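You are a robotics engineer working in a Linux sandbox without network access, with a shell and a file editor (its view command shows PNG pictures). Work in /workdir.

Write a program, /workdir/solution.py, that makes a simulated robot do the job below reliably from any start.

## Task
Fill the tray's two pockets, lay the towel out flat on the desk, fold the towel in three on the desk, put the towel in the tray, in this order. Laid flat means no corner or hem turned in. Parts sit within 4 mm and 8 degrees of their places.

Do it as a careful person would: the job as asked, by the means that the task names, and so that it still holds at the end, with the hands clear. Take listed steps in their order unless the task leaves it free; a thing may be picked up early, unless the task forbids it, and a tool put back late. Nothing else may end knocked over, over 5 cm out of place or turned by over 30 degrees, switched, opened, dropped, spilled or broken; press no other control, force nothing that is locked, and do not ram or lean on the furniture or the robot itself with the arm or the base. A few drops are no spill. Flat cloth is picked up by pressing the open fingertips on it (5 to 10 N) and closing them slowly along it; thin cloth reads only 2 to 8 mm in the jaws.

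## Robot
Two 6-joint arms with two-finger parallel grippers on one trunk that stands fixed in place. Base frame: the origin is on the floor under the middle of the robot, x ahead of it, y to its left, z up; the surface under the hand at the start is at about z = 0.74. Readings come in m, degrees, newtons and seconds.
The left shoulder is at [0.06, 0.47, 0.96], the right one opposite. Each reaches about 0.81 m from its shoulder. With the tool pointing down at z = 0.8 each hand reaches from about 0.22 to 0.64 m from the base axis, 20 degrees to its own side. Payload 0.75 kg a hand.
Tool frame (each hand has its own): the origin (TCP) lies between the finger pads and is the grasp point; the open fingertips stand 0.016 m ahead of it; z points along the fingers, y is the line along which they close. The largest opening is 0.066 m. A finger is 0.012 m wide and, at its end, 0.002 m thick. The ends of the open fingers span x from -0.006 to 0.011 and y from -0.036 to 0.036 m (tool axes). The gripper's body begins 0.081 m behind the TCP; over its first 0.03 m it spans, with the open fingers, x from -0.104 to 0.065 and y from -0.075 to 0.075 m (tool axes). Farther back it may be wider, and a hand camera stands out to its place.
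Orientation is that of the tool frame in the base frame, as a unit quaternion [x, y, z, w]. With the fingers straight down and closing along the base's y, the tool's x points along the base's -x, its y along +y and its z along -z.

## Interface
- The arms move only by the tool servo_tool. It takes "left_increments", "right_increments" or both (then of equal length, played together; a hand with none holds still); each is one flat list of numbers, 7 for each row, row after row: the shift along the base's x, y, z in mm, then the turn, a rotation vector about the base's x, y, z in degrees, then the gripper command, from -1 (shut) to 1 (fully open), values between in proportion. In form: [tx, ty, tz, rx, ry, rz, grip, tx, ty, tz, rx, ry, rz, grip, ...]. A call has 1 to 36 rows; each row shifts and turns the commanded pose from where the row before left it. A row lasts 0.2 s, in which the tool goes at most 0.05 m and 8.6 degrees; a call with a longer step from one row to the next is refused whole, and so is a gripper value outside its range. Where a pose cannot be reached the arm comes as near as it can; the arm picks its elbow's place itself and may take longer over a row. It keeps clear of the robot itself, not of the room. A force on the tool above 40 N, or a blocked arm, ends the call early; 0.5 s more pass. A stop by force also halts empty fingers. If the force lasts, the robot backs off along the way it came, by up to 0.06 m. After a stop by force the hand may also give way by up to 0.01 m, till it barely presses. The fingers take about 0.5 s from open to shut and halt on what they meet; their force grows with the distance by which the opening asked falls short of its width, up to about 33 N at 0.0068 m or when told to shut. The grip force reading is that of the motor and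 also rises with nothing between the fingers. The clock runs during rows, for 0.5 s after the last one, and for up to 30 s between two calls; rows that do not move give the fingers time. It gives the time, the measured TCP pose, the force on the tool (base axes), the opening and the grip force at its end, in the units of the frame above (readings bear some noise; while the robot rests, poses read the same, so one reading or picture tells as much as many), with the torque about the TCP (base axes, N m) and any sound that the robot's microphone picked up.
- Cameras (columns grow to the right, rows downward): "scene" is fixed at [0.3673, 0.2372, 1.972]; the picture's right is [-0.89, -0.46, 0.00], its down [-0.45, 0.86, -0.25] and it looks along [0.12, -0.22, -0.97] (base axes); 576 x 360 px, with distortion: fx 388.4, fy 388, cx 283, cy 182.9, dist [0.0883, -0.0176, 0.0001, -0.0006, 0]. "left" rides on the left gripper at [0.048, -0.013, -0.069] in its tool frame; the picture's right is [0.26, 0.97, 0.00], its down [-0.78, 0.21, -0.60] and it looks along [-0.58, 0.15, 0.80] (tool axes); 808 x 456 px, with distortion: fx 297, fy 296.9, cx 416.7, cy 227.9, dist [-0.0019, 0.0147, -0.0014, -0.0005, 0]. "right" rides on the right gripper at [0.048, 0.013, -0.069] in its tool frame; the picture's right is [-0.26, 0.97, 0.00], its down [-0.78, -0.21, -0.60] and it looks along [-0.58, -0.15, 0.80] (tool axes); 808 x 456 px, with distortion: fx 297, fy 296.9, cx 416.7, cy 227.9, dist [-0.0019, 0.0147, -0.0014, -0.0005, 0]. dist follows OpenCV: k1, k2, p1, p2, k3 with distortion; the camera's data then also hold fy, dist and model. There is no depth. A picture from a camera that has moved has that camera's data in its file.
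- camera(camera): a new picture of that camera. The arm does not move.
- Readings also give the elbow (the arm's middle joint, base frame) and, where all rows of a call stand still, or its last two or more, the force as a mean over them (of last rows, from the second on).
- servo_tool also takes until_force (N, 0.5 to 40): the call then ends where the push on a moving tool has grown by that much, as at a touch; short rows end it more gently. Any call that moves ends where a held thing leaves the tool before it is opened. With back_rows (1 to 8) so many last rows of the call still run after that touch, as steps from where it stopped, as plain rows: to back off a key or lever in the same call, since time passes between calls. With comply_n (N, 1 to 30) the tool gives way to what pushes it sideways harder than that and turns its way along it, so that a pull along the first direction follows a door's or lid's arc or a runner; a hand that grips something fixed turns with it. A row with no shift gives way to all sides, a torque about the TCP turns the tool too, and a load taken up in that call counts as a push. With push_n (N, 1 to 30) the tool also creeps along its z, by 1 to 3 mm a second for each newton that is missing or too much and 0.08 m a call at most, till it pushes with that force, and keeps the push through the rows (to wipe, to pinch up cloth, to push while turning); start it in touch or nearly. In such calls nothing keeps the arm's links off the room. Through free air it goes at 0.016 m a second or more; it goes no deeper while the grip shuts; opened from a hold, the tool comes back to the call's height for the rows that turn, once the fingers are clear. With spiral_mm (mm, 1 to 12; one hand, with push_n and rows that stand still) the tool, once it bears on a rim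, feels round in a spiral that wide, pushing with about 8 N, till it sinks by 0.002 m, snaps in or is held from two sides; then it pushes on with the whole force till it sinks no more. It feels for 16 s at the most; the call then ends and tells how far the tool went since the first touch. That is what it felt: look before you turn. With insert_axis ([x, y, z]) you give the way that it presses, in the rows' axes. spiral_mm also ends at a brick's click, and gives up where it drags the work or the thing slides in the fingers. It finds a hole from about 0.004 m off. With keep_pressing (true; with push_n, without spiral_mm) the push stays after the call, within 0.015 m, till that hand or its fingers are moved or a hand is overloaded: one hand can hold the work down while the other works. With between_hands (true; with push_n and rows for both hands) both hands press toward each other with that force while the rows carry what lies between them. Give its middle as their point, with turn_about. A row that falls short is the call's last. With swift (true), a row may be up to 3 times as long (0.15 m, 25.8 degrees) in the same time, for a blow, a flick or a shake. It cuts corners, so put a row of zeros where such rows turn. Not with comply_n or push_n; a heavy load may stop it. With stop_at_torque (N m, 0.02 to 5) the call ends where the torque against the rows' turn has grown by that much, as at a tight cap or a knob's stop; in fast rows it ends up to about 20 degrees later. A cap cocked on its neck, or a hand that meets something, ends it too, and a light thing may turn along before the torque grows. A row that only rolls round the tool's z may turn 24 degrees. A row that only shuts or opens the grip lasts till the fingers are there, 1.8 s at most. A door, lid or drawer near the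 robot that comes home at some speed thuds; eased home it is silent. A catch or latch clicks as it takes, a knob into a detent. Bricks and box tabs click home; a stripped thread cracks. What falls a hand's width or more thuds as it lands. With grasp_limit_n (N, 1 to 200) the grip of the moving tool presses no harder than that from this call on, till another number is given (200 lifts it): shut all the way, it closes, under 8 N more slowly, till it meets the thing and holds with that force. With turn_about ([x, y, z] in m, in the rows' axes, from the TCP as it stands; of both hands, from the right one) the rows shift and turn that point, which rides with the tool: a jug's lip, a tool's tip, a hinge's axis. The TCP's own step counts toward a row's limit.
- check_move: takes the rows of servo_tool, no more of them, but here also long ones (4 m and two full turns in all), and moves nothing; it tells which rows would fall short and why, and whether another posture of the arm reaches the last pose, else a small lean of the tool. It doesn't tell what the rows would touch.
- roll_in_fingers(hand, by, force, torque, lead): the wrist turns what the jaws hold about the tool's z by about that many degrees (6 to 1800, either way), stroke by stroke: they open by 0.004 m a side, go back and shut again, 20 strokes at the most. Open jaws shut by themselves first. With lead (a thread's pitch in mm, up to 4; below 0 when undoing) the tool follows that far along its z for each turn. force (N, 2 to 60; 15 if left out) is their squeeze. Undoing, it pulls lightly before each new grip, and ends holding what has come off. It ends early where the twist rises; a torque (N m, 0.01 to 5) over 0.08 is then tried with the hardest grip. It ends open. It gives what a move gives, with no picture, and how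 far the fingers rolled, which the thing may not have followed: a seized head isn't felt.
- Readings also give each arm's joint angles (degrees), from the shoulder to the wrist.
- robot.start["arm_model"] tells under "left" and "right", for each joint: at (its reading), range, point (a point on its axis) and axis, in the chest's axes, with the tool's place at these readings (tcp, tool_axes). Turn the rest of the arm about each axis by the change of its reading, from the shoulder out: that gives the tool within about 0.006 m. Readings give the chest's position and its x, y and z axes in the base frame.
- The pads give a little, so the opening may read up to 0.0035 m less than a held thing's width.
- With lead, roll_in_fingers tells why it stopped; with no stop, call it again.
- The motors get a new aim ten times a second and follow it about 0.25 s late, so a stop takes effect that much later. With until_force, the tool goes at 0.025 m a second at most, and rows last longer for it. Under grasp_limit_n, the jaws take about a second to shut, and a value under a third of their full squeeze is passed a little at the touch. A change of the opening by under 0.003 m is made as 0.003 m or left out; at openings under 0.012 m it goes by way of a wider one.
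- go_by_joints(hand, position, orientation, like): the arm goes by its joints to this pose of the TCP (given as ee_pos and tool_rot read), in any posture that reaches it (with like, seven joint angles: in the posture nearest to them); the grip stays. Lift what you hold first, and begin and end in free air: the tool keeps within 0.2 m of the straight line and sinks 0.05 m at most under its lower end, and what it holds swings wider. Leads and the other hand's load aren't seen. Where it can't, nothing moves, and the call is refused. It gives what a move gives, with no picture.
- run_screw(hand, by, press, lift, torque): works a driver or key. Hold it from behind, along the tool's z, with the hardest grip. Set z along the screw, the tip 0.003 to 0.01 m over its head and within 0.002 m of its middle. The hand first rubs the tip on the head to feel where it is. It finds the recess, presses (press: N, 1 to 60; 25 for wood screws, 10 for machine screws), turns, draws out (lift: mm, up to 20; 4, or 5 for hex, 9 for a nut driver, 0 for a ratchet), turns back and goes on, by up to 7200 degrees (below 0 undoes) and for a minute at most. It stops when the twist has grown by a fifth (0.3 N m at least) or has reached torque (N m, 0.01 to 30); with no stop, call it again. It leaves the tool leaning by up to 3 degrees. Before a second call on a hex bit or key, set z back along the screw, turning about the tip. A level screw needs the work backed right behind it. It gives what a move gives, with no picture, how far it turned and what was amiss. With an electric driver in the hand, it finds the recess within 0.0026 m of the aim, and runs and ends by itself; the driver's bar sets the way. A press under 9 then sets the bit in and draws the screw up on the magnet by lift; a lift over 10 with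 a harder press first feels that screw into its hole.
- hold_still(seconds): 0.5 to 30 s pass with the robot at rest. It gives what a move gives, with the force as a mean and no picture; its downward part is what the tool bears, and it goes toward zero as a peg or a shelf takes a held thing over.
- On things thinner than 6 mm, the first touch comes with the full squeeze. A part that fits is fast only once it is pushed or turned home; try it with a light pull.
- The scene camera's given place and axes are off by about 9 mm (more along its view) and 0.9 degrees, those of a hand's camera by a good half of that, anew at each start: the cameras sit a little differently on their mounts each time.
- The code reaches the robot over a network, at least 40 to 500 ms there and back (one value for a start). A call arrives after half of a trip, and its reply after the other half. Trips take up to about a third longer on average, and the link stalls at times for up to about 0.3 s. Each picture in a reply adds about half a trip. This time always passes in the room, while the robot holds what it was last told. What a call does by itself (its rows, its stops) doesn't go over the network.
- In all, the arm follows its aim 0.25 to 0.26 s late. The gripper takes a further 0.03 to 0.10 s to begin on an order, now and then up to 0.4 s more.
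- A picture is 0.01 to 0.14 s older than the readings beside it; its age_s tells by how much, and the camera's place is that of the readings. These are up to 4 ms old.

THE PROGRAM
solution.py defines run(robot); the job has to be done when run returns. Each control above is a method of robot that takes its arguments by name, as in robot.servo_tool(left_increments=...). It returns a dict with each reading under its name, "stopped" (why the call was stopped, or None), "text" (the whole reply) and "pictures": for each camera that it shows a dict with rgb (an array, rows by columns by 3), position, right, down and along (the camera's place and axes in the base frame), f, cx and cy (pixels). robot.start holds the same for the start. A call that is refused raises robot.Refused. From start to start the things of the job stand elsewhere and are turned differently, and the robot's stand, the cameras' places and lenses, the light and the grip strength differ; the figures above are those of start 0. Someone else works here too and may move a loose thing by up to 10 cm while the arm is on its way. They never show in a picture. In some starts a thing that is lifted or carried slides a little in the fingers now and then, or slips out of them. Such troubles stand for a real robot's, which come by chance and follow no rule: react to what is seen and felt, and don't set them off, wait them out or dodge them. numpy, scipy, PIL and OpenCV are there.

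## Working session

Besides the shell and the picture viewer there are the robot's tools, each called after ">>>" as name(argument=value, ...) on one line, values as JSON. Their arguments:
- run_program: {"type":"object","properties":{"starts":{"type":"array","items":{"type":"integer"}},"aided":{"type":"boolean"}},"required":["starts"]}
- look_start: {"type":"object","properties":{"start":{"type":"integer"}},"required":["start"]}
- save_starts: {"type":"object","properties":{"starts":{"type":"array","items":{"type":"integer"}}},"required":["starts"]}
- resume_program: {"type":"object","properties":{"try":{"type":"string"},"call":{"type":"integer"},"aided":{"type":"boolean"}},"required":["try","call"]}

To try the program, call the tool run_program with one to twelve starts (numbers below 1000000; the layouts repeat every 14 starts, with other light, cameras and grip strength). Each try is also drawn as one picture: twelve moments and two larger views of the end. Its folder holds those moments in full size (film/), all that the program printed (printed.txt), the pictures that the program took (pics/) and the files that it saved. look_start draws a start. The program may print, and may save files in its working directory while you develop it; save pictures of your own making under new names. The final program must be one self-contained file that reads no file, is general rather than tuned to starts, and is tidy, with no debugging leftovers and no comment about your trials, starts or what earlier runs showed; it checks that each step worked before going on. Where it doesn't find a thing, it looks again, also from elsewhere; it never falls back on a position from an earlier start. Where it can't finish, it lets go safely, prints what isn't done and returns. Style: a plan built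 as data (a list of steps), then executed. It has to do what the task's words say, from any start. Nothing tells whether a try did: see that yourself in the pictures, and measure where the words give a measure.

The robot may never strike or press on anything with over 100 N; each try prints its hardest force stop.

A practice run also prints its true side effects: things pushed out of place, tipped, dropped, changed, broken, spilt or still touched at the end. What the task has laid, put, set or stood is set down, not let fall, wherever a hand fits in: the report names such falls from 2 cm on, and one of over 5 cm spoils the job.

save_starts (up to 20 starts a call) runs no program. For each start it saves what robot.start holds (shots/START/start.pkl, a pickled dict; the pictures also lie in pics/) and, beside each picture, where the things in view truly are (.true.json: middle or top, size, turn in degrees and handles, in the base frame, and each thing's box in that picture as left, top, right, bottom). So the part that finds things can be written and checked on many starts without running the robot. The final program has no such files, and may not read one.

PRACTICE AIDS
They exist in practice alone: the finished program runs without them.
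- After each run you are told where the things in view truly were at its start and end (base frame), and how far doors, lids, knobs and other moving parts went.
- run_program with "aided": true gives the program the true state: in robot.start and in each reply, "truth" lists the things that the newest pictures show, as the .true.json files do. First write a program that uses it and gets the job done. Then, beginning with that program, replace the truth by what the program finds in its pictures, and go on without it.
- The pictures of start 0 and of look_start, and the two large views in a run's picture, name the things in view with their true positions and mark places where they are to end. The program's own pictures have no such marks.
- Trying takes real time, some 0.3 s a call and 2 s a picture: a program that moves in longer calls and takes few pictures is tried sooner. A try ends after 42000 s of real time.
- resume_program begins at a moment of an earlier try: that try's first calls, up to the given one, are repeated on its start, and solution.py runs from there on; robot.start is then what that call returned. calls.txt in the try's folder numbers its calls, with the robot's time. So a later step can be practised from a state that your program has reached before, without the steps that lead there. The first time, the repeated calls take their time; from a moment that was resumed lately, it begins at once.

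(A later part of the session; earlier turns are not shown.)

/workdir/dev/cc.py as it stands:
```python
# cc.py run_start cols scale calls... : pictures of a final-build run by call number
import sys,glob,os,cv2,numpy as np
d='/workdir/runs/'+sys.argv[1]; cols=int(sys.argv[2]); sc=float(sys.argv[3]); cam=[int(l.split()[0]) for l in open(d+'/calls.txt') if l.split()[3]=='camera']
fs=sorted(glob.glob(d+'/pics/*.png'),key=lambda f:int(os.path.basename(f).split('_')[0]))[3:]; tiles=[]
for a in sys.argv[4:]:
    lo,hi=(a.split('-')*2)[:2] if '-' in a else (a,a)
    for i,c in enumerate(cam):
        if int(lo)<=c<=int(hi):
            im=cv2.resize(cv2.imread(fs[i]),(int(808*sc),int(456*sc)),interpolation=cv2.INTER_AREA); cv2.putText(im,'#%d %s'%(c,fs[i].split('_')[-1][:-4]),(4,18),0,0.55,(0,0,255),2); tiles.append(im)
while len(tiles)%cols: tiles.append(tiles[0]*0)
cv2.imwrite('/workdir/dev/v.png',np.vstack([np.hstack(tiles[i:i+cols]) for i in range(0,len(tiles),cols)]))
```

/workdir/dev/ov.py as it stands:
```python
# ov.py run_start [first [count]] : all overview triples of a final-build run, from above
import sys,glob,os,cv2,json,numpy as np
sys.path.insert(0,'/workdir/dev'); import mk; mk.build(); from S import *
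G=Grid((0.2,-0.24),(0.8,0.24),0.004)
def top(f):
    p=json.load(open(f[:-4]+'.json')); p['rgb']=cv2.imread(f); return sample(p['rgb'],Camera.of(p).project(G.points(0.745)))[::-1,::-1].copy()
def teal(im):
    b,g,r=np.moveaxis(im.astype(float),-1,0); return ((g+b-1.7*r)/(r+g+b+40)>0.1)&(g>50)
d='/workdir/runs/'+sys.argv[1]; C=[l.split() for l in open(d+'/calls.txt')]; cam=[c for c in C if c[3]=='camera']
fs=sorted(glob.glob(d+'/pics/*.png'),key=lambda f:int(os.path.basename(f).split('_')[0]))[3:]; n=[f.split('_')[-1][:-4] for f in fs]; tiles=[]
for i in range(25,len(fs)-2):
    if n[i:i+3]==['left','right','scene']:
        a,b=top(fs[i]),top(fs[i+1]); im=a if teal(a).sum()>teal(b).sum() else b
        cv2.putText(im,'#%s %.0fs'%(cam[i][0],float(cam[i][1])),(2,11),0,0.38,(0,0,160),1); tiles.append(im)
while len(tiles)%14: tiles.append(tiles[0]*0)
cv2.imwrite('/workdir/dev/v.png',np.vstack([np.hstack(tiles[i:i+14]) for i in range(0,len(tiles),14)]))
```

View /workdir/dev/v1.png

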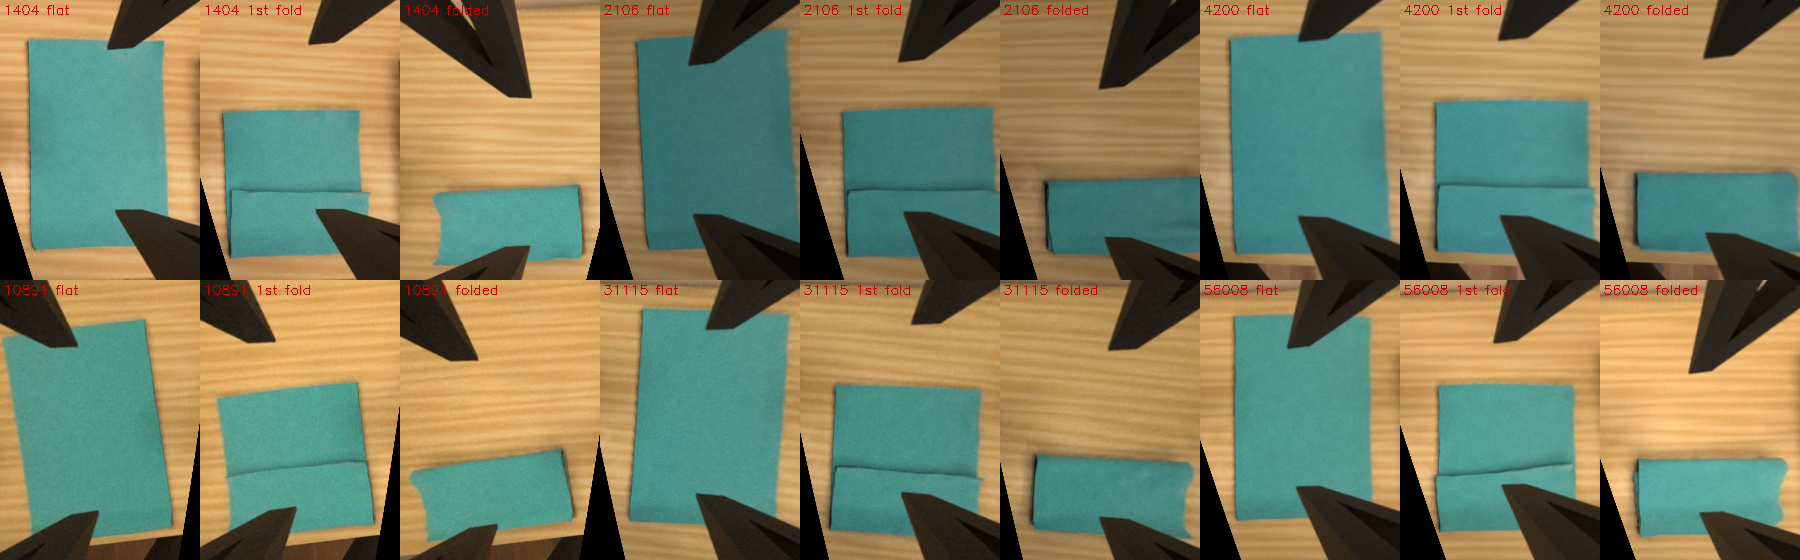

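View /workdir/dev/v2.png

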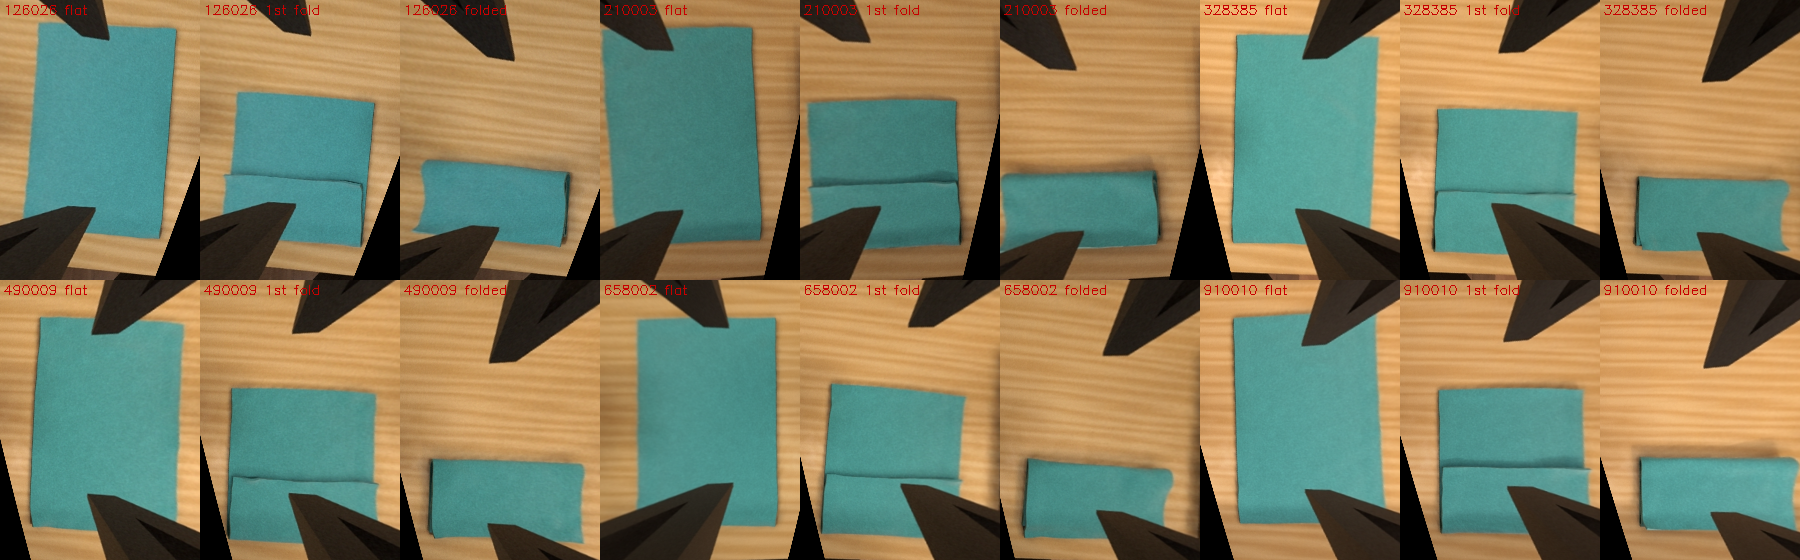

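View /workdir/dev/v3.png

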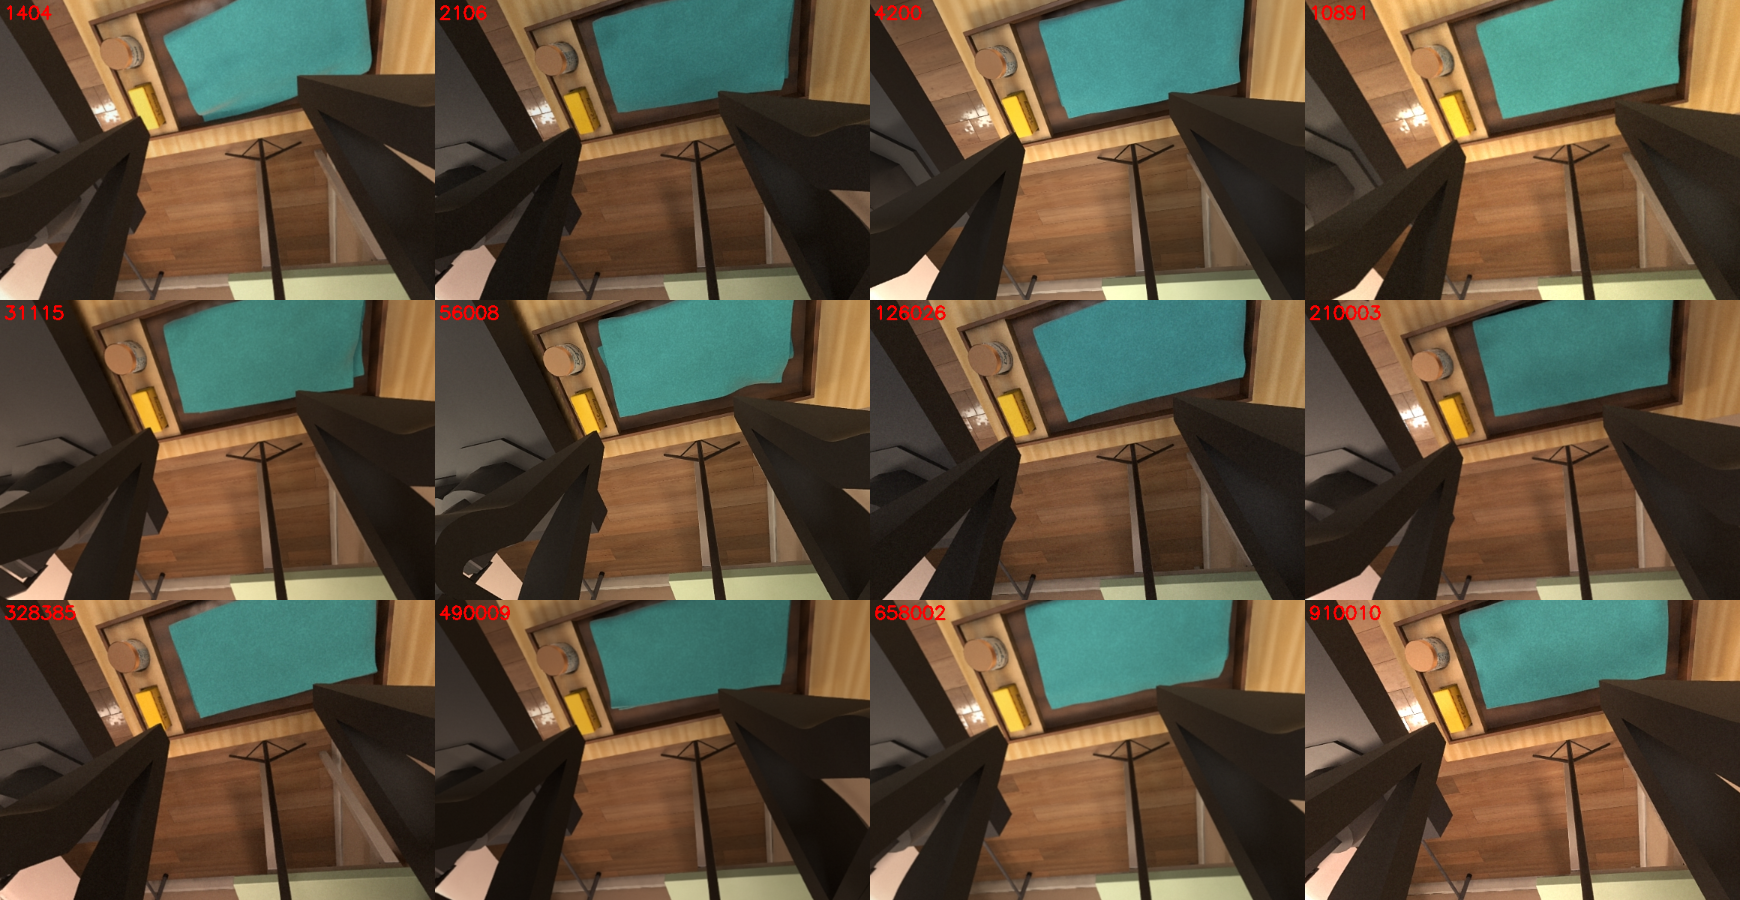

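```bash
cd /workdir && python3 dev/ov.py 045_start658002 && cp dev/v.png dev/v1.png; python3 dev/cc.py 045_start4200 4 0.55 18-48 && cp dev/v.png dev/v2.png
```

```text
(no output)
```

View /workdir/dev/v1.png

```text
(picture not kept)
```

View /workdir/dev/v2.png

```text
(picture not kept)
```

```bash
cd /workdir && cat dev/src/e_parts.py
```

```text
# ---------------------------------------------------------------- the parts

GRIP_MIDDLE = vec(0.0035, 0, 0)
OPEN_TIPS = np.array([(x, y, 0.016) for x in (0.0, 0.01) for y in (-0.035, 0.035)])
CARRY_GAP = 0.012
HANDOVER_SPOTS = np.array([(0.30, 0.0), (0.36, -0.01), (0.30, -0.06), (0.30, 0.04), (0.38, 0.04)])
TIPPING_SPOTS = np.array([(0.40, -0.09), (0.36, -0.06), (0.44, -0.11)])
TIP_FROM, TIP_TO = 42.0, -48.0
SETTING_YAW = {JAR: 55.0, SOAP: 90.0}


def lookouts(model):
    """Pairs of poses from which the hands' cameras see the whole desk and the tray between them."""
    x, y, _ = model.tray
    return [(leaning((0.30, 0.30, 1.05), -10, -15), leaning((0.28, -0.12, 1.0), 30, -5)),
            (leaning((0.38, 0.42, 0.95), -100), leaning((x - 0.1, y - 0.03, 0.93), 90)),
            (leaning((0.42, 0.15, 0.97), -100), leaning((x - 0.02, y + 0.07, 0.95), -80)),
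            (leaning((0.33, 0.18, 0.95), 60), leaning((x - 0.18, y, 0.95), 0))]


def sight(rig, part, view):
    """Where a view shows a part, be it on the desk, in its pocket or elsewhere in the tray; or None."""
    sighting = Sighting(part, view, rig.model)
    placing = sighting.resting()
    if placing is None or rig.model.over_tray(placing.point, 0.03):
        placing = sighting.in_tray() if view.name in HANDS and rig.model.over_tray(view.camera.place, 0.07) else None
    if placing is not None:
        rig.parts[part] = placing
    return placing


def notice_others(rig, part, view):
    """Notes where the other part stands on the desk, so that the hands keep off it."""
    for other in {JAR, SOAP} - {part}:
        if other not in rig.parts or not rig.model.over_tray(rig.parts[other].point):
            placing = Sighting(other, view, rig.model).resting()
            if placing is not None and not rig.model.over_tray(placing.point, 0.03):
                rig.parts[other] = placing


def find(rig, part):
    """Looks for a part from one pair of lookouts after another, beginning elsewhere each time."""
    rig.parts.pop(part, None)
    rig.searches[part] += 1
    for poses in np.roll(lookouts(rig.model), 1 - rig.searches[part], axis=0):
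        rig.travel(dict(zip(HANDS, poses)), OPEN)
        views = [rig.look(name) for name in (*HANDS, 'scene')]
        rig.towel = Outline(rig.model, views)
        if any(sight(rig, part, view) for view in views[:2]):
            notice_others(rig, part, views[0])
            return
    rig.park()
    if not sight(rig, part, rig.look('scene')):
        raise Trouble(f'the {part.name} is not to be seen')


def obstacles(rig, part):
    """Points of everything else that stands on the desk."""
    rim = rig.model.from_tray(TRAY_HALF * np.mgrid[-1:1:21j, -1:1:11j].reshape(2, -1).T)
    others = [placing.corners(other)[::3, :2] for other, placing in rig.parts.items() if other is not part]
    return np.concatenate([rim, rig.towel.rim[::5], *others])


def gaps(points, others):
    return norm(np.asarray(points)[..., None, :2] - others).min(-1)


def lengthwise(part, placing):
    """The heading of the longest of a part's level axes; from a jar that lies, it points from the lid to the foot."""
    level = np.argsort(np.abs(placing.axes[2]))[:2]
    return heading(-placing.axes[:, level[np.argmax(part.half[level])]])


def grasp_pose(rig, hand, part, placing, lean=None):
    """The pose in which a hand best takes a part, leaning as asked or else as little as it can; or None."""
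    bearing, heights = bearing_of(hand, placing.point), placing.corners(part)[:, 2]
    depth = (0.016 if part.is_round else 0.008) if placing.stands else 0.026
    point = vec(*placing.point[:2], heights.max() - depth)
    if placing.stands:
        point[:2] += (point[2] - placing.point[2]) * placing.axes[:2, 2] / placing.axes[2, 2]
    if rig.model.over_tray(point):
        bearing = rig.model.tray[2] + 80
    if part.is_round and placing.tilt < 8:
        yaws = bearing + np.arange(-75, 76, 15)
    else:
        yaws = lengthwise(part, placing) + vec(0, 180)
    near, choices = obstacles(rig, part), []
    for yaw in bearing + wrap(yaws - bearing):
        fingers = point[:2] + np.outer((-0.04, 0.04), across(toward(yaw)))
        cost = abs(yaw - bearing) + 5000 * max(0.02 - gaps(fingers, near).min(), 0)
        choices += [(cost + 30 * abs(angle) + 200 * abs(roll), yaw, angle, roll) for roll in (0, -8, 8, -16, 16)
                    for angle in (range(-20, 36, 5) if lean is None else (lean,))]
    for _, yaw, angle, roll in sorted(choices):
        pose = leaning(point, yaw, angle, roll)
        pose[:3] -= axes_of(pose) @ GRIP_MIDDLE
        pose[2] = max(pose[2], heights.min() + 0.005 - min(OPEN_TIPS @ axes_of(pose)[2]))
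        if all(rig.arms[hand].reaches(moved(pose, z=z), opening(part, placing)) for z in (0, 0.06)):
            return pose
    return None


def opening(part, placing):
    return 0.05 if part is SOAP and abs(placing.axes[2, 1]) < 0.7 else OPEN


def lean_of(pose):
    return np.inf if pose is None else norm(pose[4:])


def hover(rig, hand, part, lean):
    """Brings the open hand over a part, following it if it has been moved; returns the pose to take it in."""
    arm, stood = rig.arms[hand], rig.parts[part].stands
    for within in (0.0, 0.008, 0.012, 0.016, 0.02):
        placing = rig.parts[part]
        if placing.stands != stood:
            raise Trouble(f'the {part.name} is not the way up that it seemed')
        pose = grasp_pose(rig, hand, part, placing, lean)
        if pose is None:
            del rig.parts[part]
            raise Trouble(f'the {part.name} is out of the {hand} hand\'s reach')
        above = moved(pose, z=placing.corners(part)[:, 2].max() + 0.036 - pose[2])
        watching = above if lean is None else arm.reaching(leaning(above[:3], above[3]))
        if norm(arm.pose[:3] - watching[:3]) < within and norm(arm.pose[3:] - watching[3:]) < 20:
            return pose, above
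        rig.travel({hand: watching}, OPEN)
        for aside in (0, 0.05, -0.05):
            if aside:
                back = vec(*(aside * across(toward(pose[3])) - 0.03 * toward(pose[3])), 0.08)
                rig.go({hand: arm.reaching(leaning(above[:3] + back, pose[3]))})
            view = rig.look(hand)
            if sight(rig, part, view):
                notice_others(rig, part, view)
                break
        else:
            del rig.parts[part]
            raise Trouble(f'the {part.name} is no longer where it was')
    raise Trouble(f'the {part.name} does not stay in one place')


def in_tool(arm, placing):
    point, axes = arm.tool
    return Placing(axes.T @ (placing.point - point), axes.T @ placing.axes)


def in_room(tool, grip):
    return Placing(tool[0] + tool[1] @ grip.point, tool[1] @ grip.axes)


def pick(rig, hand, part, lean=None):
    """Takes a part and lifts it a little; returns how it sits in the tool's frame."""
    arm = rig.arms[hand]
    pose, above = hover(rig, hand, part, lean)
    rig.go({hand: [Leg(above, opening(part, rig.parts[part])), Leg(pose, rows=3)]}, step=0.015)
    if arm.force[2] < 12:
        rig.settle(hand, pose, 0.0015)
    grip = in_tool(arm, rig.parts.pop(part))
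    thickness = 2 * part.half[np.argmax(np.abs(grip.axes[1]))]
    if norm(arm.tool[0] - pose[:3]) > 0.005:
        rig.go({hand: above}, step=0.015)
        raise Trouble(f'the fingers do not get down beside the {part.name}')
    rig.go({hand: [Leg(jaw=thickness + 0.004), Leg(jaw=thickness - 0.004), Leg(jaw=0.0), Leg()]}, touching=True)
    if abs(arm.width - thickness + 0.001) > 0.005:
        raise Trouble(f'the fingers did not close on the {part.name}')
    rig.go({hand: Leg(moved(pose, z=CARRY_GAP), rows=3)})
    grip.point[1] = 0
    if not part.is_round:
        across_jaws = grip.axes[:, np.argmax(np.abs(grip.axes[1]))]
        grip.axes = turning(across_jaws * np.sign(across_jaws[1]), vec(0, 1, 0)) @ grip.axes
    return grip


def turning(direction, goal):
    """The least rotation that takes one direction to another."""
    axis = np.cross(direction, goal)
    return turn(*(unit(axis) * np.degrees(np.arctan2(norm(axis), direction @ goal))))


def way_round(rig, hand, part, start, goal):
    """The two bends of the shortest level way that keeps off all else, gaining room as it leaves its ends; or None."""
    near, ends = obstacles(rig, part), np.array([start[:2], goal[:2]])
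    at_ends = gaps(ends, near) - 0.002

    def is_free(*poses):
        points = np.linspace(poses[0][:2], poses[-1][:2], 15)
        needed = np.min(at_ends + 0.3 * norm(points[:, None] - ends), 1)
        return np.all(gaps(points, near) >= np.minimum(needed, 0.052))

    def bends(end, share):
        offsets = [np.zeros(2)] + [radius * toward(angle) for radius in (0.04, 0.08, 0.14) for angle in range(0, 360, 20)]
        poses = [moved(start + share * (goal - start), *offset) for offset in offsets]
        return [pose for pose in poses if pose[0] > PLATFORM_END + 0.06 and rig.model.on_desk(pose, 0.035)
                and is_free(end, pose) and rig.arms[hand].reaches(pose, 0.04)]

    pairs = product(bends(start, 0.15), bends(goal, 0.55))
    pairs = sorted(pairs, key=lambda pair: norm(np.diff([start, *pair, goal], axis=0)[:, :2]).sum())
    return next((pair for pair in pairs if is_free(*pair)), None)


def carry(rig, hand, part, goal):
    """Takes the held part to a pose close above the desk, from where it cannot fall far: round things rather than over."""
    start = rig.arms[hand].pose
    over = [moved(pose, z=max(0.09 + goal[2] - pose[2], 0)) for pose in (start, goal)]
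    bends = None if rig.model.over_tray(start) else way_round(rig, hand, part, start, goal)
    rig.go({hand: [*(bends or over), goal]}, step=0.022)


def let_go(rig, hand, gap):
    arm = rig.arms[hand]
    rig.go({hand: [Leg(jaw=arm.width + 0.001), Leg(jaw=min(arm.width + gap, OPEN))]}, touching=True)
    rig.go({hand: [Leg(moved(arm.pose, z=0.035), rows=4), moved(arm.pose, z=0.07)]}, step=0.02)


def set_down(rig, hand, part, grip, spot, yaw, lean):
    """Carries the held part to a spot of the desk and sets it down there."""
    pose = leaning((0, 0, 0), yaw, lean)
    own = in_room((pose[:3], axes_of(pose)), grip)
    pose[:3] = vec(*(spot - own.point[:2]), DESK_Z - own.corners(part)[:, 2].min())
    carry(rig, hand, part, moved(pose, z=CARRY_GAP))
    rig.go({hand: Leg(moved(pose, z=-0.002), rows=4)}, touching=True)
    rig.parts[part] = in_room(rig.arms[hand].tool, grip)
    let_go(rig, hand, OPEN)


def free_spot(rig, part, spots):
    room = np.minimum(gaps(spots, obstacles(rig, part)), 0.09) + rig.model.on_desk(spots, 0.04)
    return spots[np.argmax(room)]


def rake(rig, part, direction, tilt):
    """Wipes a part away from what it lies against with the shut fingers, which rise to its top as it rolls."""
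    placing = rig.parts.pop(part)
    hand = 'left' if placing.point[1] > 0 else 'right'
    arm, (x, y) = rig.arms[hand], placing.point[:2] - 0.012 * direction
    top = arm.reaching(vec(max(x, PLATFORM_END + 0.022), y, placing.corners(part)[:, 2].max(), FACING[hand], tilt, 0))
    top[:3] -= axes_of(top) @ FINGERTIP
    rig.park([OTHER[hand]])
    rig.travel({hand: moved(top, z=0.04)}, 0.0)
    rig.go({hand: Leg(moved(top, z=0.005), rows=4)})
    unloaded = arm.force[2]
    for depth in np.arange(-0.003, 0.014, 0.0015):
        rig.bear({hand: Leg(moved(top, z=-depth), rows=2)})
        if arm.force[2] > unloaded + 5:
            break
    rig.bear({hand: moved(top, *(0.04 * direction), -min(depth, 0.0025))}, 0.005)
    rig.go({hand: moved(arm.pose, z=0.06)})


def hand_over(rig, hand, part):
    """Moves a part to the middle of the desk."""
    rig.park([OTHER[hand]])
    grip = pick(rig, hand, part)
    spot, pose = free_spot(rig, part, HANDOVER_SPOTS), rig.arms[hand].pose
    yaw = bearing_of('right', spot) - 180 * (hand == 'left') if not part.is_round else bearing_of(hand, spot)
    set_down(rig, hand, part, grip, spot, yaw, pose[4:] @ toward(pose[3]))


def soap_goes_first(rig, jar):
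    """Whether the soap is still on the desk before the jar, or so near to a jar that lies as to be under the fingers."""
    soap = rig.parts.get(SOAP)
    if soap is None or rig.model.over_tray(soap.point):
        return False
    soap_way, jar_way = gaps([soap.point, jar.point], HANDOVER_SPOTS[:1])
    return soap_way < jar_way and jar.point[1] > 0 or not jar.stands and norm(soap.point - jar.point) < 0.11


def way_off_wall(model, part, placing):
    """For a part that lies in the bay with no room for a finger beside it, the direction toward the middle; else None."""
    side, point = across(toward(lengthwise(part, placing))), placing.point[:2]
    if model.over_bay(point) and not model.over_bay(point + np.outer((-1, 1), OPEN / 2 * side), -0.012).all():
        return side * np.sign(side @ (model.tray[:2] - point))
    return None


def bring(rig, number):
    """Has the part whose turn it is stand upright where the right hand can take it straight from above."""
    for _ in range(9):
        part = rig.order[number]
        if part not in rig.parts:
            find(rig, part)
        placing = rig.parts[part]
        leans = {hand: lean_of(grasp_pose(rig, hand, part, placing)) for hand in HANDS}
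        hand = 'right' if leans['right'] <= leans['left'] else 'left'
        if hand == 'right' and leans[hand] == 0 and placing.stands:
            return
        is_awkward, off_wall = leans[hand] > (90 if placing.stands else 15), way_off_wall(rig.model, part, placing)
        if part is JAR and number == 0 and soap_goes_first(rig, placing):
            rig.order.reverse()
        elif off_wall is not None:
            rake(rig, part, off_wall, 0)
        elif is_awkward and placing.point[0] < PLATFORM_END + 0.09 and not rig.model.over_tray(placing.point):
            rake(rig, part, vec(1, 0), -26)
        elif hand == 'right' and leans[hand] == 0:
            stand_up(rig, part)
        else:
            hand_over(rig, hand, part)
    raise Trouble(f'the {part.name} does not come to stand within the right hand\'s reach')


def stand_up(rig, part):
    """Turns a part that lies by a quarter about the jaws, having first laid it where there is room for that."""
    rig.park(['left'])
    spot = free_spot(rig, part, TIPPING_SPOTS)
    yaw = bearing_of('right', spot) - 80
    placing = rig.parts[part]
    askew = wrap(lengthwise(part, placing) - yaw, 360 if part.is_round else 180)
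    if norm(placing.point[:2] - spot) > 0.05 or abs(askew) > 20:
        grip = pick(rig, 'right', part)
        own = lengthwise(part, in_room((np.zeros(3), STRAIGHT_DOWN), grip)) * part.is_round
        set_down(rig, 'right', part, grip, spot, yaw + 180 * (abs(own) > 90), 0)
    else:
        grip = pick(rig, 'right', part, TIP_FROM)
        pose = moved(rig.arms['right'].pose, z=0.025)
        rig.go({'right': [pose, leaning(pose[:3], pose[3], TIP_TO)]}, step=0.02)
        set_down(rig, 'right', part, grip, spot, pose[3], TIP_TO)


def over_pocket(rig, part, grip, foot_z, aside=(0.0, 0.0)):
    """The pose that holds the part upright and in line with its pocket, its foot at a given height."""
    yaw = rig.model.tray[2] + SETTING_YAW[part]
    axes = axes_of(leaning((0, 0, 0), yaw))
    up = axes @ grip.axes[:, 2]
    axes = turning(up * np.sign(up[2]), vec(0, 0, 1)) @ axes
    if not part.is_round:
        axes = turn(0, 0, wrap(yaw - heading(axes @ grip.axes[:, 0]), 180)) @ axes
    middle = vec(*rig.model.from_tray(part.pocket + aside), foot_z + part.half[2])
    return pose_of('right', middle - axes @ grip.point, axes)


def regard_grip(rig, part, grip):
    """Looks at the held part; returns how it now sits in the hand, and the view."""
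    arm, view = rig.arms['right'], rig.look('right')
    placing = Sighting(part, view, rig.model).held(in_room(view.tool, grip))
    return (in_tool(arm, placing) if placing.support > 0.25 else grip), view


def refit_tray(rig, view, *placings):
    """Lets a view tell anew where the tray is, as it slides at a touch."""
    index = rig.model.part['tray']
    rig.model.cov[index, index] += vec(0.002, 0.002, 0.5) ** 2
    return rig.model.fit_room(view, covered(rig, view, *placings))


def is_seated(rig, part, placing):
    if placing is None or placing.support < 0.45:
        return False
    miss = vec(*(rig.model.to_tray(placing.point) - part.pocket), placing.point[2] - TRAY_FLOOR_Z - part.half[2])
    return norm(miss[:2]) < 0.003 and miss[2] < 0.004 and placing.tilt < 6


def insert(rig, number):
    """Takes the part whose turn it is with the right hand and sets it into its pocket."""
    part, arm, model = rig.order[number], rig.arms['right'], rig.model
    if is_seated(rig, part, rig.parts[part]):
        return
    rig.park(['left'])
    grip = pick(rig, 'right', part)
    clear_z, beside = RIM_Z + 0.018, 0.058 * toward(SETTING_YAW[part] - 90)
    if model.over_tray(arm.pose):
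        rig.go({'right': moved(arm.pose, z=max(clear_z - in_room(arm.tool, grip).corners(part)[:, 2].min(), 0))}, step=0.008)
        grip, _ = regard_grip(rig, part, grip)
    else:
        entry = vec(beside[0], TRAY_HALF[1] + 0.056 - part.pocket[1])
        carry(rig, 'right', part, over_pocket(rig, part, grip, DESK_Z + CARRY_GAP, entry))
        grip, _ = regard_grip(rig, part, grip)
        rig.go({'right': over_pocket(rig, part, grip, clear_z, entry)}, step=0.015)
    rig.go({'right': over_pocket(rig, part, grip, clear_z, beside)}, step=0.02)
    grip, view = regard_grip(rig, part, grip)
    if not refit_tray(rig, view, (part, in_room(view.tool, grip))):
        set_down(rig, 'right', part, grip, free_spot(rig, part, HANDOVER_SPOTS[2:]), 70, 0)
        survey(rig)
        raise Trouble('the tray is not where it was')
    rig.go({'right': over_pocket(rig, part, grip, clear_z - 0.008)}, step=0.015)
    for nudge in ((0, 0), (0, 0), (0, 0.002), (0, -0.002), (0.002, 0), (-0.002, 0)):
        rig.go({'right': over_pocket(rig, part, grip, BLOCK_Z + 0.005)}, step=0.006)
        grip, _ = regard_grip(rig, part, grip)
        rig.settle('right', over_pocket(rig, part, grip, BLOCK_Z + 0.003, nudge))
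        entered = over_pocket(rig, part, grip, POCKET_EDGE_Z - 0.007, nudge)
        rig.bear({'right': entered}, 0.003)
        if arm.tool[0][2] - entered[2] < 0.0035:
            break
    rig.bear({'right': moved(arm.pose, z=TRAY_FLOOR_Z - POCKET_EDGE_Z + 0.005)}, 0.004)
    let_go(rig, 'right', 0.011)
    if not is_seated(rig, part, sight(rig, part, rig.look('right'))):
        raise Trouble(f'the {part.name} does not sit in its pocket')
    rig.parts = {seated: rig.parts[seated] for seated in rig.order[:number + 1]}
```

```bash
cd /workdir && python3 dev/cc.py 045_start658002 3 0.7 192-217; sed -n 200,210p runs/045_start658002/calls.txt | tr '\n' ';'
```

```text
200 407.1 s servo_tool;201 410.5 s servo_tool;202 413.7 s servo_tool;203 414.2 s camera;204 419.4 s servo_tool;205 424.5 s servo_tool;206 427.0 s servo_tool;207 433.6 s servo_tool;208 434.0 s camera;209 436.3 s servo_tool;210 436.7 s camera;
```

View /workdir/dev/v.png

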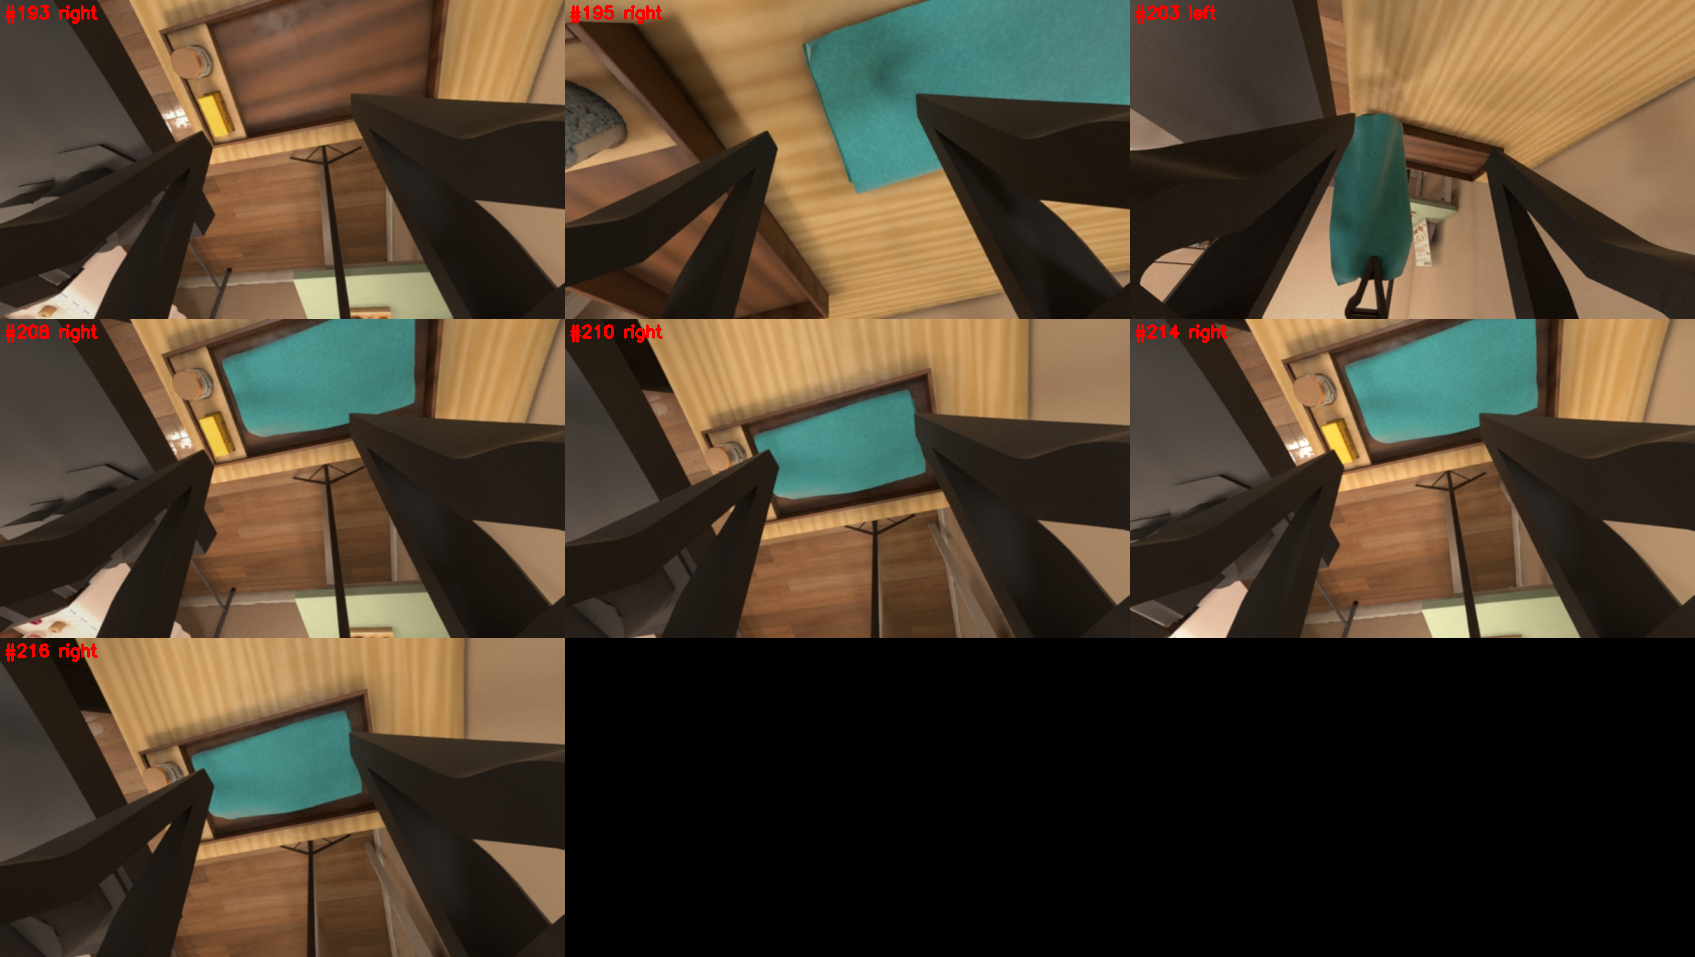

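>>> run_program(starts=[5003,7777,12345,23456,34567,45678,98765,111111,246802,369121,555555,777777])

```text
start 5003: the program ran to its end; ended at 378 s after 207 calls; force stops 0; side effects: none; picture: runs/046_start5003/film.png
truly, at the start (base frame, m): bath salts jar middle [0.365, 0.287, 0.773], turned -162.0 degrees; wrapped soap middle [0.285, 0.41, 0.765], turned 167.0 degrees; towel middle [0.555, 0.273, 0.758], its own corners [[0.51, 0.347, 0.743], [0.471, 0.211, 0.743], [0.709, 0.23, 0.743], [0.507, 0.385, 0.756]], 32% lying open; desk top [0.499, 0.01, 0.74], turned -90.0 degrees; tray top [0.478, -0.335, 0.745], turned -90.0 degrees; gift tray middle [0.445, -0.335, 0.757], turned -90.0 degrees
truly, at the end (base frame, m): bath salts jar middle [0.284, -0.285, 0.778], turned 173.0 degrees; wrapped soap middle [0.283, -0.372, 0.77], turned 90.0 degrees; towel middle [0.491, -0.331, 0.754], its own corners [[0.623, -0.269, 0.76], [0.35, -0.288, 0.76], [0.354, -0.413, 0.758], [0.625, -0.404, 0.759]], 37% lying open; desk top [0.499, 0.01, 0.74], turned -90.0 degrees; tray top [0.478, -0.335, 0.745], turned -90.0 degrees; gift tray middle [0.445, -0.335, 0.757], turned -90.0 degrees
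Done.

start 7777: the program ran to its end; ended at 352 s after 201 calls; force stops 0; side effects: none; picture: runs/046_start7777/film.png
truly, at the start (base frame, m): bath salts jar middle [0.226, 0.287, 0.773], turned -133.0 degrees; wrapped soap middle [0.308, 0.324, 0.765], turned -34.0 degrees; towel middle [0.487, 0.305, 0.76], its own corners [[0.51, 0.372, 0.743], [0.387, 0.316, 0.743], [0.574, 0.177, 0.743], [0.484, 0.396, 0.76]], 29% lying open; desk top [0.449, 0.01, 0.74], turned -90.0 degrees; tray top [0.428, -0.335, 0.745], turned -90.0 degrees; gift tray middle [0.395, -0.335, 0.757], turned -90.0 degrees
truly, at the end (base frame, m): bath salts jar middle [0.234, -0.288, 0.778], turned 156.0 degrees; wrapped soap middle [0.234, -0.373, 0.77], turned -90.0 degrees; towel middle [0.429, -0.334, 0.755], its own corners [[0.567, -0.281, 0.754], [0.299, -0.287, 0.761], [0.296, -0.425, 0.748], [0.571, -0.405, 0.748]], 39% lying open; desk top [0.449, 0.01, 0.74], turned -90.0 degrees; tray top [0.428, -0.335, 0.745], turned -90.0 degrees; gift tray middle [0.395, -0.335, 0.757], turned -90.0 degrees
Done.

start 12345: the program ran to its end; ended at 678 s after 376 calls; force stops 0; side effects: none; picture: runs/046_start12345/film.png
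truly, at the start (base frame, m): bath salts jar middle [0.365, 0.293, 0.773], turned -128.0 degrees; wrapped soap middle [0.313, 0.433, 0.765], turned -126.0 degrees; towel middle [0.551, 0.338, 0.759], its own corners [[0.571, 0.421, 0.743], [0.452, 0.333, 0.743], [0.64, 0.188, 0.743], [0.602, 0.444, 0.758]], 34% lying open; desk top [0.499, 0.01, 0.74], turned -90.0 degrees; tray top [0.478, -0.335, 0.745], turned -90.0 degrees; gift tray middle [0.445, -0.335, 0.757], turned -90.0 degrees
truly, at the end (base frame, m): bath salts jar middle [0.284, -0.284, 0.778], turned -169.0 degrees; wrapped soap middle [0.284, -0.37, 0.77], turned 90.0 degrees; towel middle [0.49, -0.327, 0.754], its own corners [[0.347, -0.398, 0.752], [0.621, -0.406, 0.769], [0.63, -0.28, 0.754], [0.356, -0.268, 0.757]], 37% lying open; desk top [0.499, 0.01, 0.74], turned -90.0 degrees; tray top [0.477, -0.334, 0.745], turned -90.0 degrees; gift tray middle [0.444, -0.334, 0.757], turned -90.0 degrees
Could not fill the second pocket: the soap does not sit in its pocket.
Could not lay the towel into the tray: the towel does not lie neatly within the tray.
Could not see that the towel is folded in three: the folds are askew.
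Done.

start 23456: the program ran to its end; ended at 354 s after 206 calls; force stops 0; side effects: none; picture: runs/046_start23456/film.png
truly, at the start (base frame, m): bath salts jar middle [0.374, 0.338, 0.773], turned -149.0 degrees; wrapped soap middle [0.351, 0.402, 0.765], turned 5.0 degrees; towel middle [0.549, 0.338, 0.759], its own corners [[0.559, 0.406, 0.743], [0.448, 0.333, 0.743], [0.635, 0.191, 0.743], [0.592, 0.44, 0.753]], 32% lying open; desk top [0.499, 0.01, 0.74], turned -90.0 degrees; tray top [0.478, -0.335, 0.745], turned -90.0 degrees; gift tray middle [0.445, -0.335, 0.757], turned -90.0 degrees
truly, at the end (base frame, m): bath salts jar middle [0.285, -0.286, 0.778], turned 164.0 degrees; wrapped soap middle [0.284, -0.373, 0.77], turned -90.0 degrees; towel middle [0.472, -0.321, 0.754], its own corners [[0.603, -0.272, 0.754], [0.331, -0.282, 0.755], [0.341, -0.404, 0.749], [0.612, -0.395, 0.748]], 37% lying open; desk top [0.499, 0.01, 0.74], turned -90.0 degrees; tray top [0.478, -0.335, 0.745], turned -90.0 degrees; gift tray middle [0.445, -0.335, 0.757], turned -90.0 degrees
Done.

start 34567: the program ran to its end; ended at 352 s after 205 calls; force stops 0; side effects: none; picture: runs/046_start34567/film.png
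truly, at the start (base frame, m): bath salts jar middle [0.286, 0.282, 0.773], turned -143.0 degrees; wrapped soap middle [0.426, 0.446, 0.765], turned 98.0 degrees; towel middle [0.536, 0.324, 0.759], its own corners [[0.538, 0.388, 0.743], [0.437, 0.311, 0.743], [0.636, 0.196, 0.743], [0.548, 0.436, 0.765]], 30% lying open; desk top [0.499, 0.01, 0.74], turned -90.0 degrees; tray top [0.478, -0.335, 0.745], turned -90.0 degrees; gift tray middle [0.445, -0.335, 0.757], turned -90.0 degrees
truly, at the end (base frame, m): bath salts jar middle [0.283, -0.288, 0.778], turned -175.0 degrees; wrapped soap middle [0.284, -0.374, 0.77], turned 90.0 degrees; towel middle [0.491, -0.325, 0.754], its own corners [[0.629, -0.28, 0.756], [0.353, -0.269, 0.758], [0.354, -0.395, 0.763], [0.629, -0.403, 0.769]], 36% lying open; desk top [0.499, 0.01, 0.74], turned -90.0 degrees; tray top [0.478, -0.335, 0.745], turned -90.0 degrees; gift tray middle [0.445, -0.335, 0.757], turned -90.0 degrees
Done.

start 45678: the program ran to its end; ended at 464 s after 217 calls; force stops 0; side effects: none; picture: runs/046_start45678/film.png
truly, at the start (base frame, m): bath salts jar middle [0.319, 0.304, 0.773], turned -172.0 degrees; wrapped soap middle [0.308, 0.41, 0.765], turned 52.0 degrees; towel middle [0.553, 0.315, 0.76], its own corners [[0.515, 0.391, 0.743], [0.467, 0.261, 0.743], [0.699, 0.277, 0.744], [0.489, 0.382, 0.757]], 29% lying open; desk top [0.499, 0.01, 0.74], turned -90.0 degrees; tray top [0.478, -0.335, 0.745], turned -90.0 degrees; gift tray middle [0.445, -0.335, 0.757], turned -90.0 degrees
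truly, at the end (base frame, m): bath salts jar middle [0.285, -0.286, 0.778], turned 133.0 degrees; wrapped soap middle [0.283, -0.373, 0.77], turned -90.0 degrees; towel middle [0.492, -0.324, 0.754], its own corners [[0.63, -0.395, 0.754], [0.353, -0.392, 0.77], [0.36, -0.262, 0.754], [0.633, -0.277, 0.753]], 36% lying open; desk top [0.499, 0.01, 0.74], turned -90.0 degrees; tray top [0.478, -0.335, 0.745], turned -90.0 degrees; gift tray middle [0.445, -0.335, 0.757], turned -90.0 degrees
Done.

start 98765: the program ran to its end; ended at 483 s after 253 calls; force stops 0; side effects: none; picture: runs/046_start98765/film.png
truly, at the start (base frame, m): bath salts jar middle [0.301, 0.316, 0.773], turned -104.0 degrees; wrapped soap middle [0.394, 0.422, 0.765], turned 32.0 degrees; towel middle [0.533, 0.283, 0.76], its own corners [[0.529, 0.35, 0.743], [0.438, 0.253, 0.743], [0.641, 0.15, 0.743], [0.583, 0.395, 0.754]], 30% lying open; desk top [0.499, 0.01, 0.74], turned -90.0 degrees; tray top [0.478, -0.335, 0.745], turned -90.0 degrees; gift tray middle [0.445, -0.335, 0.757], turned -90.0 degrees
truly, at the end (base frame, m): bath salts jar middle [0.283, -0.286, 0.778], turned -142.0 degrees; wrapped soap middle [0.284, -0.374, 0.77], turned -90.0 degrees; towel middle [0.498, -0.327, 0.755], its own corners [[0.362, -0.27, 0.754], [0.636, -0.273, 0.757], [0.632, -0.396, 0.77], [0.358, -0.376, 0.776]], 34% lying open; desk top [0.499, 0.01, 0.74], turned -90.0 degrees; tray top [0.478, -0.335, 0.745], turned -90.0 degrees; gift tray middle [0.445, -0.335, 0.757], turned -90.0 degrees
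Could not lay the towel flat: the towel does not lie flat.
Done.

start 111111: the program ran to its end; ended at 396 s after 209 calls; force stops 0; side effects: none; picture: runs/046_start111111/film.png
truly, at the start (base frame, m): bath salts jar middle [0.226, 0.287, 0.773], turned -133.0 degrees; wrapped soap middle [0.308, 0.324, 0.765], turned -34.0 degrees; towel middle [0.487, 0.305, 0.76], its own corners [[0.51, 0.372, 0.743], [0.387, 0.316, 0.743], [0.574, 0.177, 0.743], [0.484, 0.396, 0.76]], 29% lying open; desk top [0.449, 0.01, 0.74], turned -90.0 degrees; tray top [0.428, -0.335, 0.745], turned -90.0 degrees; gift tray middle [0.395, -0.335, 0.757], turned -90.0 degrees
truly, at the end (base frame, m): bath salts jar middle [0.232, -0.288, 0.778], turned 162.0 degrees; wrapped soap middle [0.233, -0.374, 0.77], turned -89.0 degrees; towel middle [0.439, -0.331, 0.754], its own corners [[0.574, -0.279, 0.755], [0.299, -0.28, 0.759], [0.3, -0.408, 0.76], [0.574, -0.406, 0.752]], 36% lying open; desk top [0.449, 0.01, 0.74], turned -90.0 degrees; tray top [0.427, -0.335, 0.745], turned -90.0 degrees; gift tray middle [0.394, -0.335, 0.757], turned -90.0 degrees
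Done.

start 246802: the program ran to its end; ended at 347 s after 204 calls; force stops 0; side effects: none; picture: runs/046_start246802/film.png
truly, at the start (base frame, m): bath salts jar middle [0.319, 0.305, 0.773], turned -172.0 degrees; wrapped soap middle [0.308, 0.41, 0.765], turned 52.0 degrees; towel middle [0.553, 0.315, 0.76], its own corners [[0.515, 0.391, 0.743], [0.467, 0.262, 0.743], [0.699, 0.278, 0.744], [0.489, 0.382, 0.757]], 29% lying open; desk top [0.499, 0.01, 0.74], turned -90.0 degrees; tray top [0.478, -0.335, 0.745], turned -90.0 degrees; gift tray middle [0.445, -0.335, 0.757], turned -90.0 degrees
truly, at the end (base frame, m): bath salts jar middle [0.284, -0.287, 0.778], turned 168.0 degrees; wrapped soap middle [0.285, -0.373, 0.77], turned -90.0 degrees; towel middle [0.489, -0.333, 0.755], its own corners [[0.62, -0.267, 0.763], [0.345, -0.298, 0.756], [0.353, -0.41, 0.771], [0.628, -0.396, 0.765]], 36% lying open; desk top [0.499, 0.01, 0.74], turned -90.0 degrees; tray top [0.478, -0.335, 0.745], turned -90.0 degrees; gift tray middle [0.445, -0.335, 0.757], turned -90.0 degrees
Done.

start 369121: the program ran to its end; ended at 680 s after 401 calls; force stops 0; side effects: none; picture: runs/046_start369121/film.png
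truly, at the start (base frame, m): bath salts jar middle [0.365, 0.293, 0.773], turned -128.0 degrees; wrapped soap middle [0.312, 0.433, 0.765], turned -126.0 degrees; towel middle [0.551, 0.338, 0.759], its own corners [[0.57, 0.421, 0.743], [0.452, 0.333, 0.743], [0.64, 0.188, 0.743], [0.602, 0.444, 0.758]], 34% lying open; desk top [0.499, 0.01, 0.74], turned -90.0 degrees; tray top [0.478, -0.335, 0.745], turned -90.0 degrees; gift tray middle [0.445, -0.335, 0.757], turned -90.0 degrees
truly, at the end (base frame, m): bath salts jar middle [0.285, -0.286, 0.778], turned -169.0 degrees; wrapped soap middle [0.283, -0.373, 0.77], turned 90.0 degrees; towel middle [0.499, -0.326, 0.755], its own corners [[0.361, -0.262, 0.753], [0.633, -0.277, 0.766], [0.635, -0.403, 0.763], [0.359, -0.399, 0.763]], 36% lying open; desk top [0.499, 0.01, 0.74], turned -90.0 degrees; tray top [0.478, -0.335, 0.745], turned -90.0 degrees; gift tray middle [0.445, -0.335, 0.757], turned -90.0 degrees
Could not lay the towel flat: the towel offers no hold where one is needed.
Could not lay the towel flat: the towel offers no hold where one is needed.
Could not lay the towel flat: the towel offers no hold where one is needed.
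Done.

start 555555: the program ran to its end; ended at 348 s after 199 calls; force stops 0; side effects: none; picture: runs/046_start555555/film.png
truly, at the start (base frame, m): bath salts jar middle [0.226, 0.287, 0.773], turned -133.0 degrees; wrapped soap middle [0.308, 0.324, 0.765], turned -34.0 degrees; towel middle [0.487, 0.306, 0.76], its own corners [[0.51, 0.372, 0.743], [0.387, 0.317, 0.743], [0.574, 0.177, 0.743], [0.484, 0.396, 0.76]], 29% lying open; desk top [0.449, 0.01, 0.74], turned -90.0 degrees; tray top [0.428, -0.335, 0.745], turned -90.0 degrees; gift tray middle [0.395, -0.335, 0.757], turned -90.0 degrees
truly, at the end (base frame, m): bath salts jar middle [0.233, -0.287, 0.778], turned 175.0 degrees; wrapped soap middle [0.233, -0.373, 0.77], turned -90.0 degrees; towel middle [0.444, -0.327, 0.754], its own corners [[0.58, -0.279, 0.758], [0.305, -0.27, 0.758], [0.311, -0.395, 0.768], [0.586, -0.398, 0.77]], 36% lying open; desk top [0.449, 0.01, 0.74], turned -90.0 degrees; tray top [0.428, -0.335, 0.745], turned -90.0 degrees; gift tray middle [0.395, -0.335, 0.757], turned -90.0 degrees
Done.

start 777777: the program ran to its end; ended at 358 s after 206 calls; force stops 0; side effects: none; picture: runs/046_start777777/film.png
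truly, at the start (base frame, m): bath salts jar middle [0.226, 0.287, 0.773], turned -133.0 degrees; wrapped soap middle [0.308, 0.324, 0.765], turned -34.0 degrees; towel middle [0.487, 0.305, 0.76], its own corners [[0.51, 0.372, 0.743], [0.387, 0.316, 0.743], [0.574, 0.177, 0.743], [0.484, 0.396, 0.76]], 29% lying open; desk top [0.449, 0.01, 0.74], turned -90.0 degrees; tray top [0.428, -0.335, 0.745], turned -90.0 degrees; gift tray middle [0.395, -0.335, 0.757], turned -90.0 degrees
truly, at the end (base frame, m): bath salts jar middle [0.235, -0.286, 0.778], turned -170.0 degrees; wrapped soap middle [0.233, -0.374, 0.77], turned -90.0 degrees; towel middle [0.44, -0.328, 0.754], its own corners [[0.574, -0.271, 0.76], [0.298, -0.278, 0.758], [0.302, -0.408, 0.76], [0.576, -0.402, 0.763]], 36% lying open; desk top [0.449, 0.01, 0.74], turned -90.0 degrees; tray top [0.428, -0.335, 0.745], turned -90.0 degrees; gift tray middle [0.395, -0.335, 0.757], turned -90.0 degrees
Done.
```

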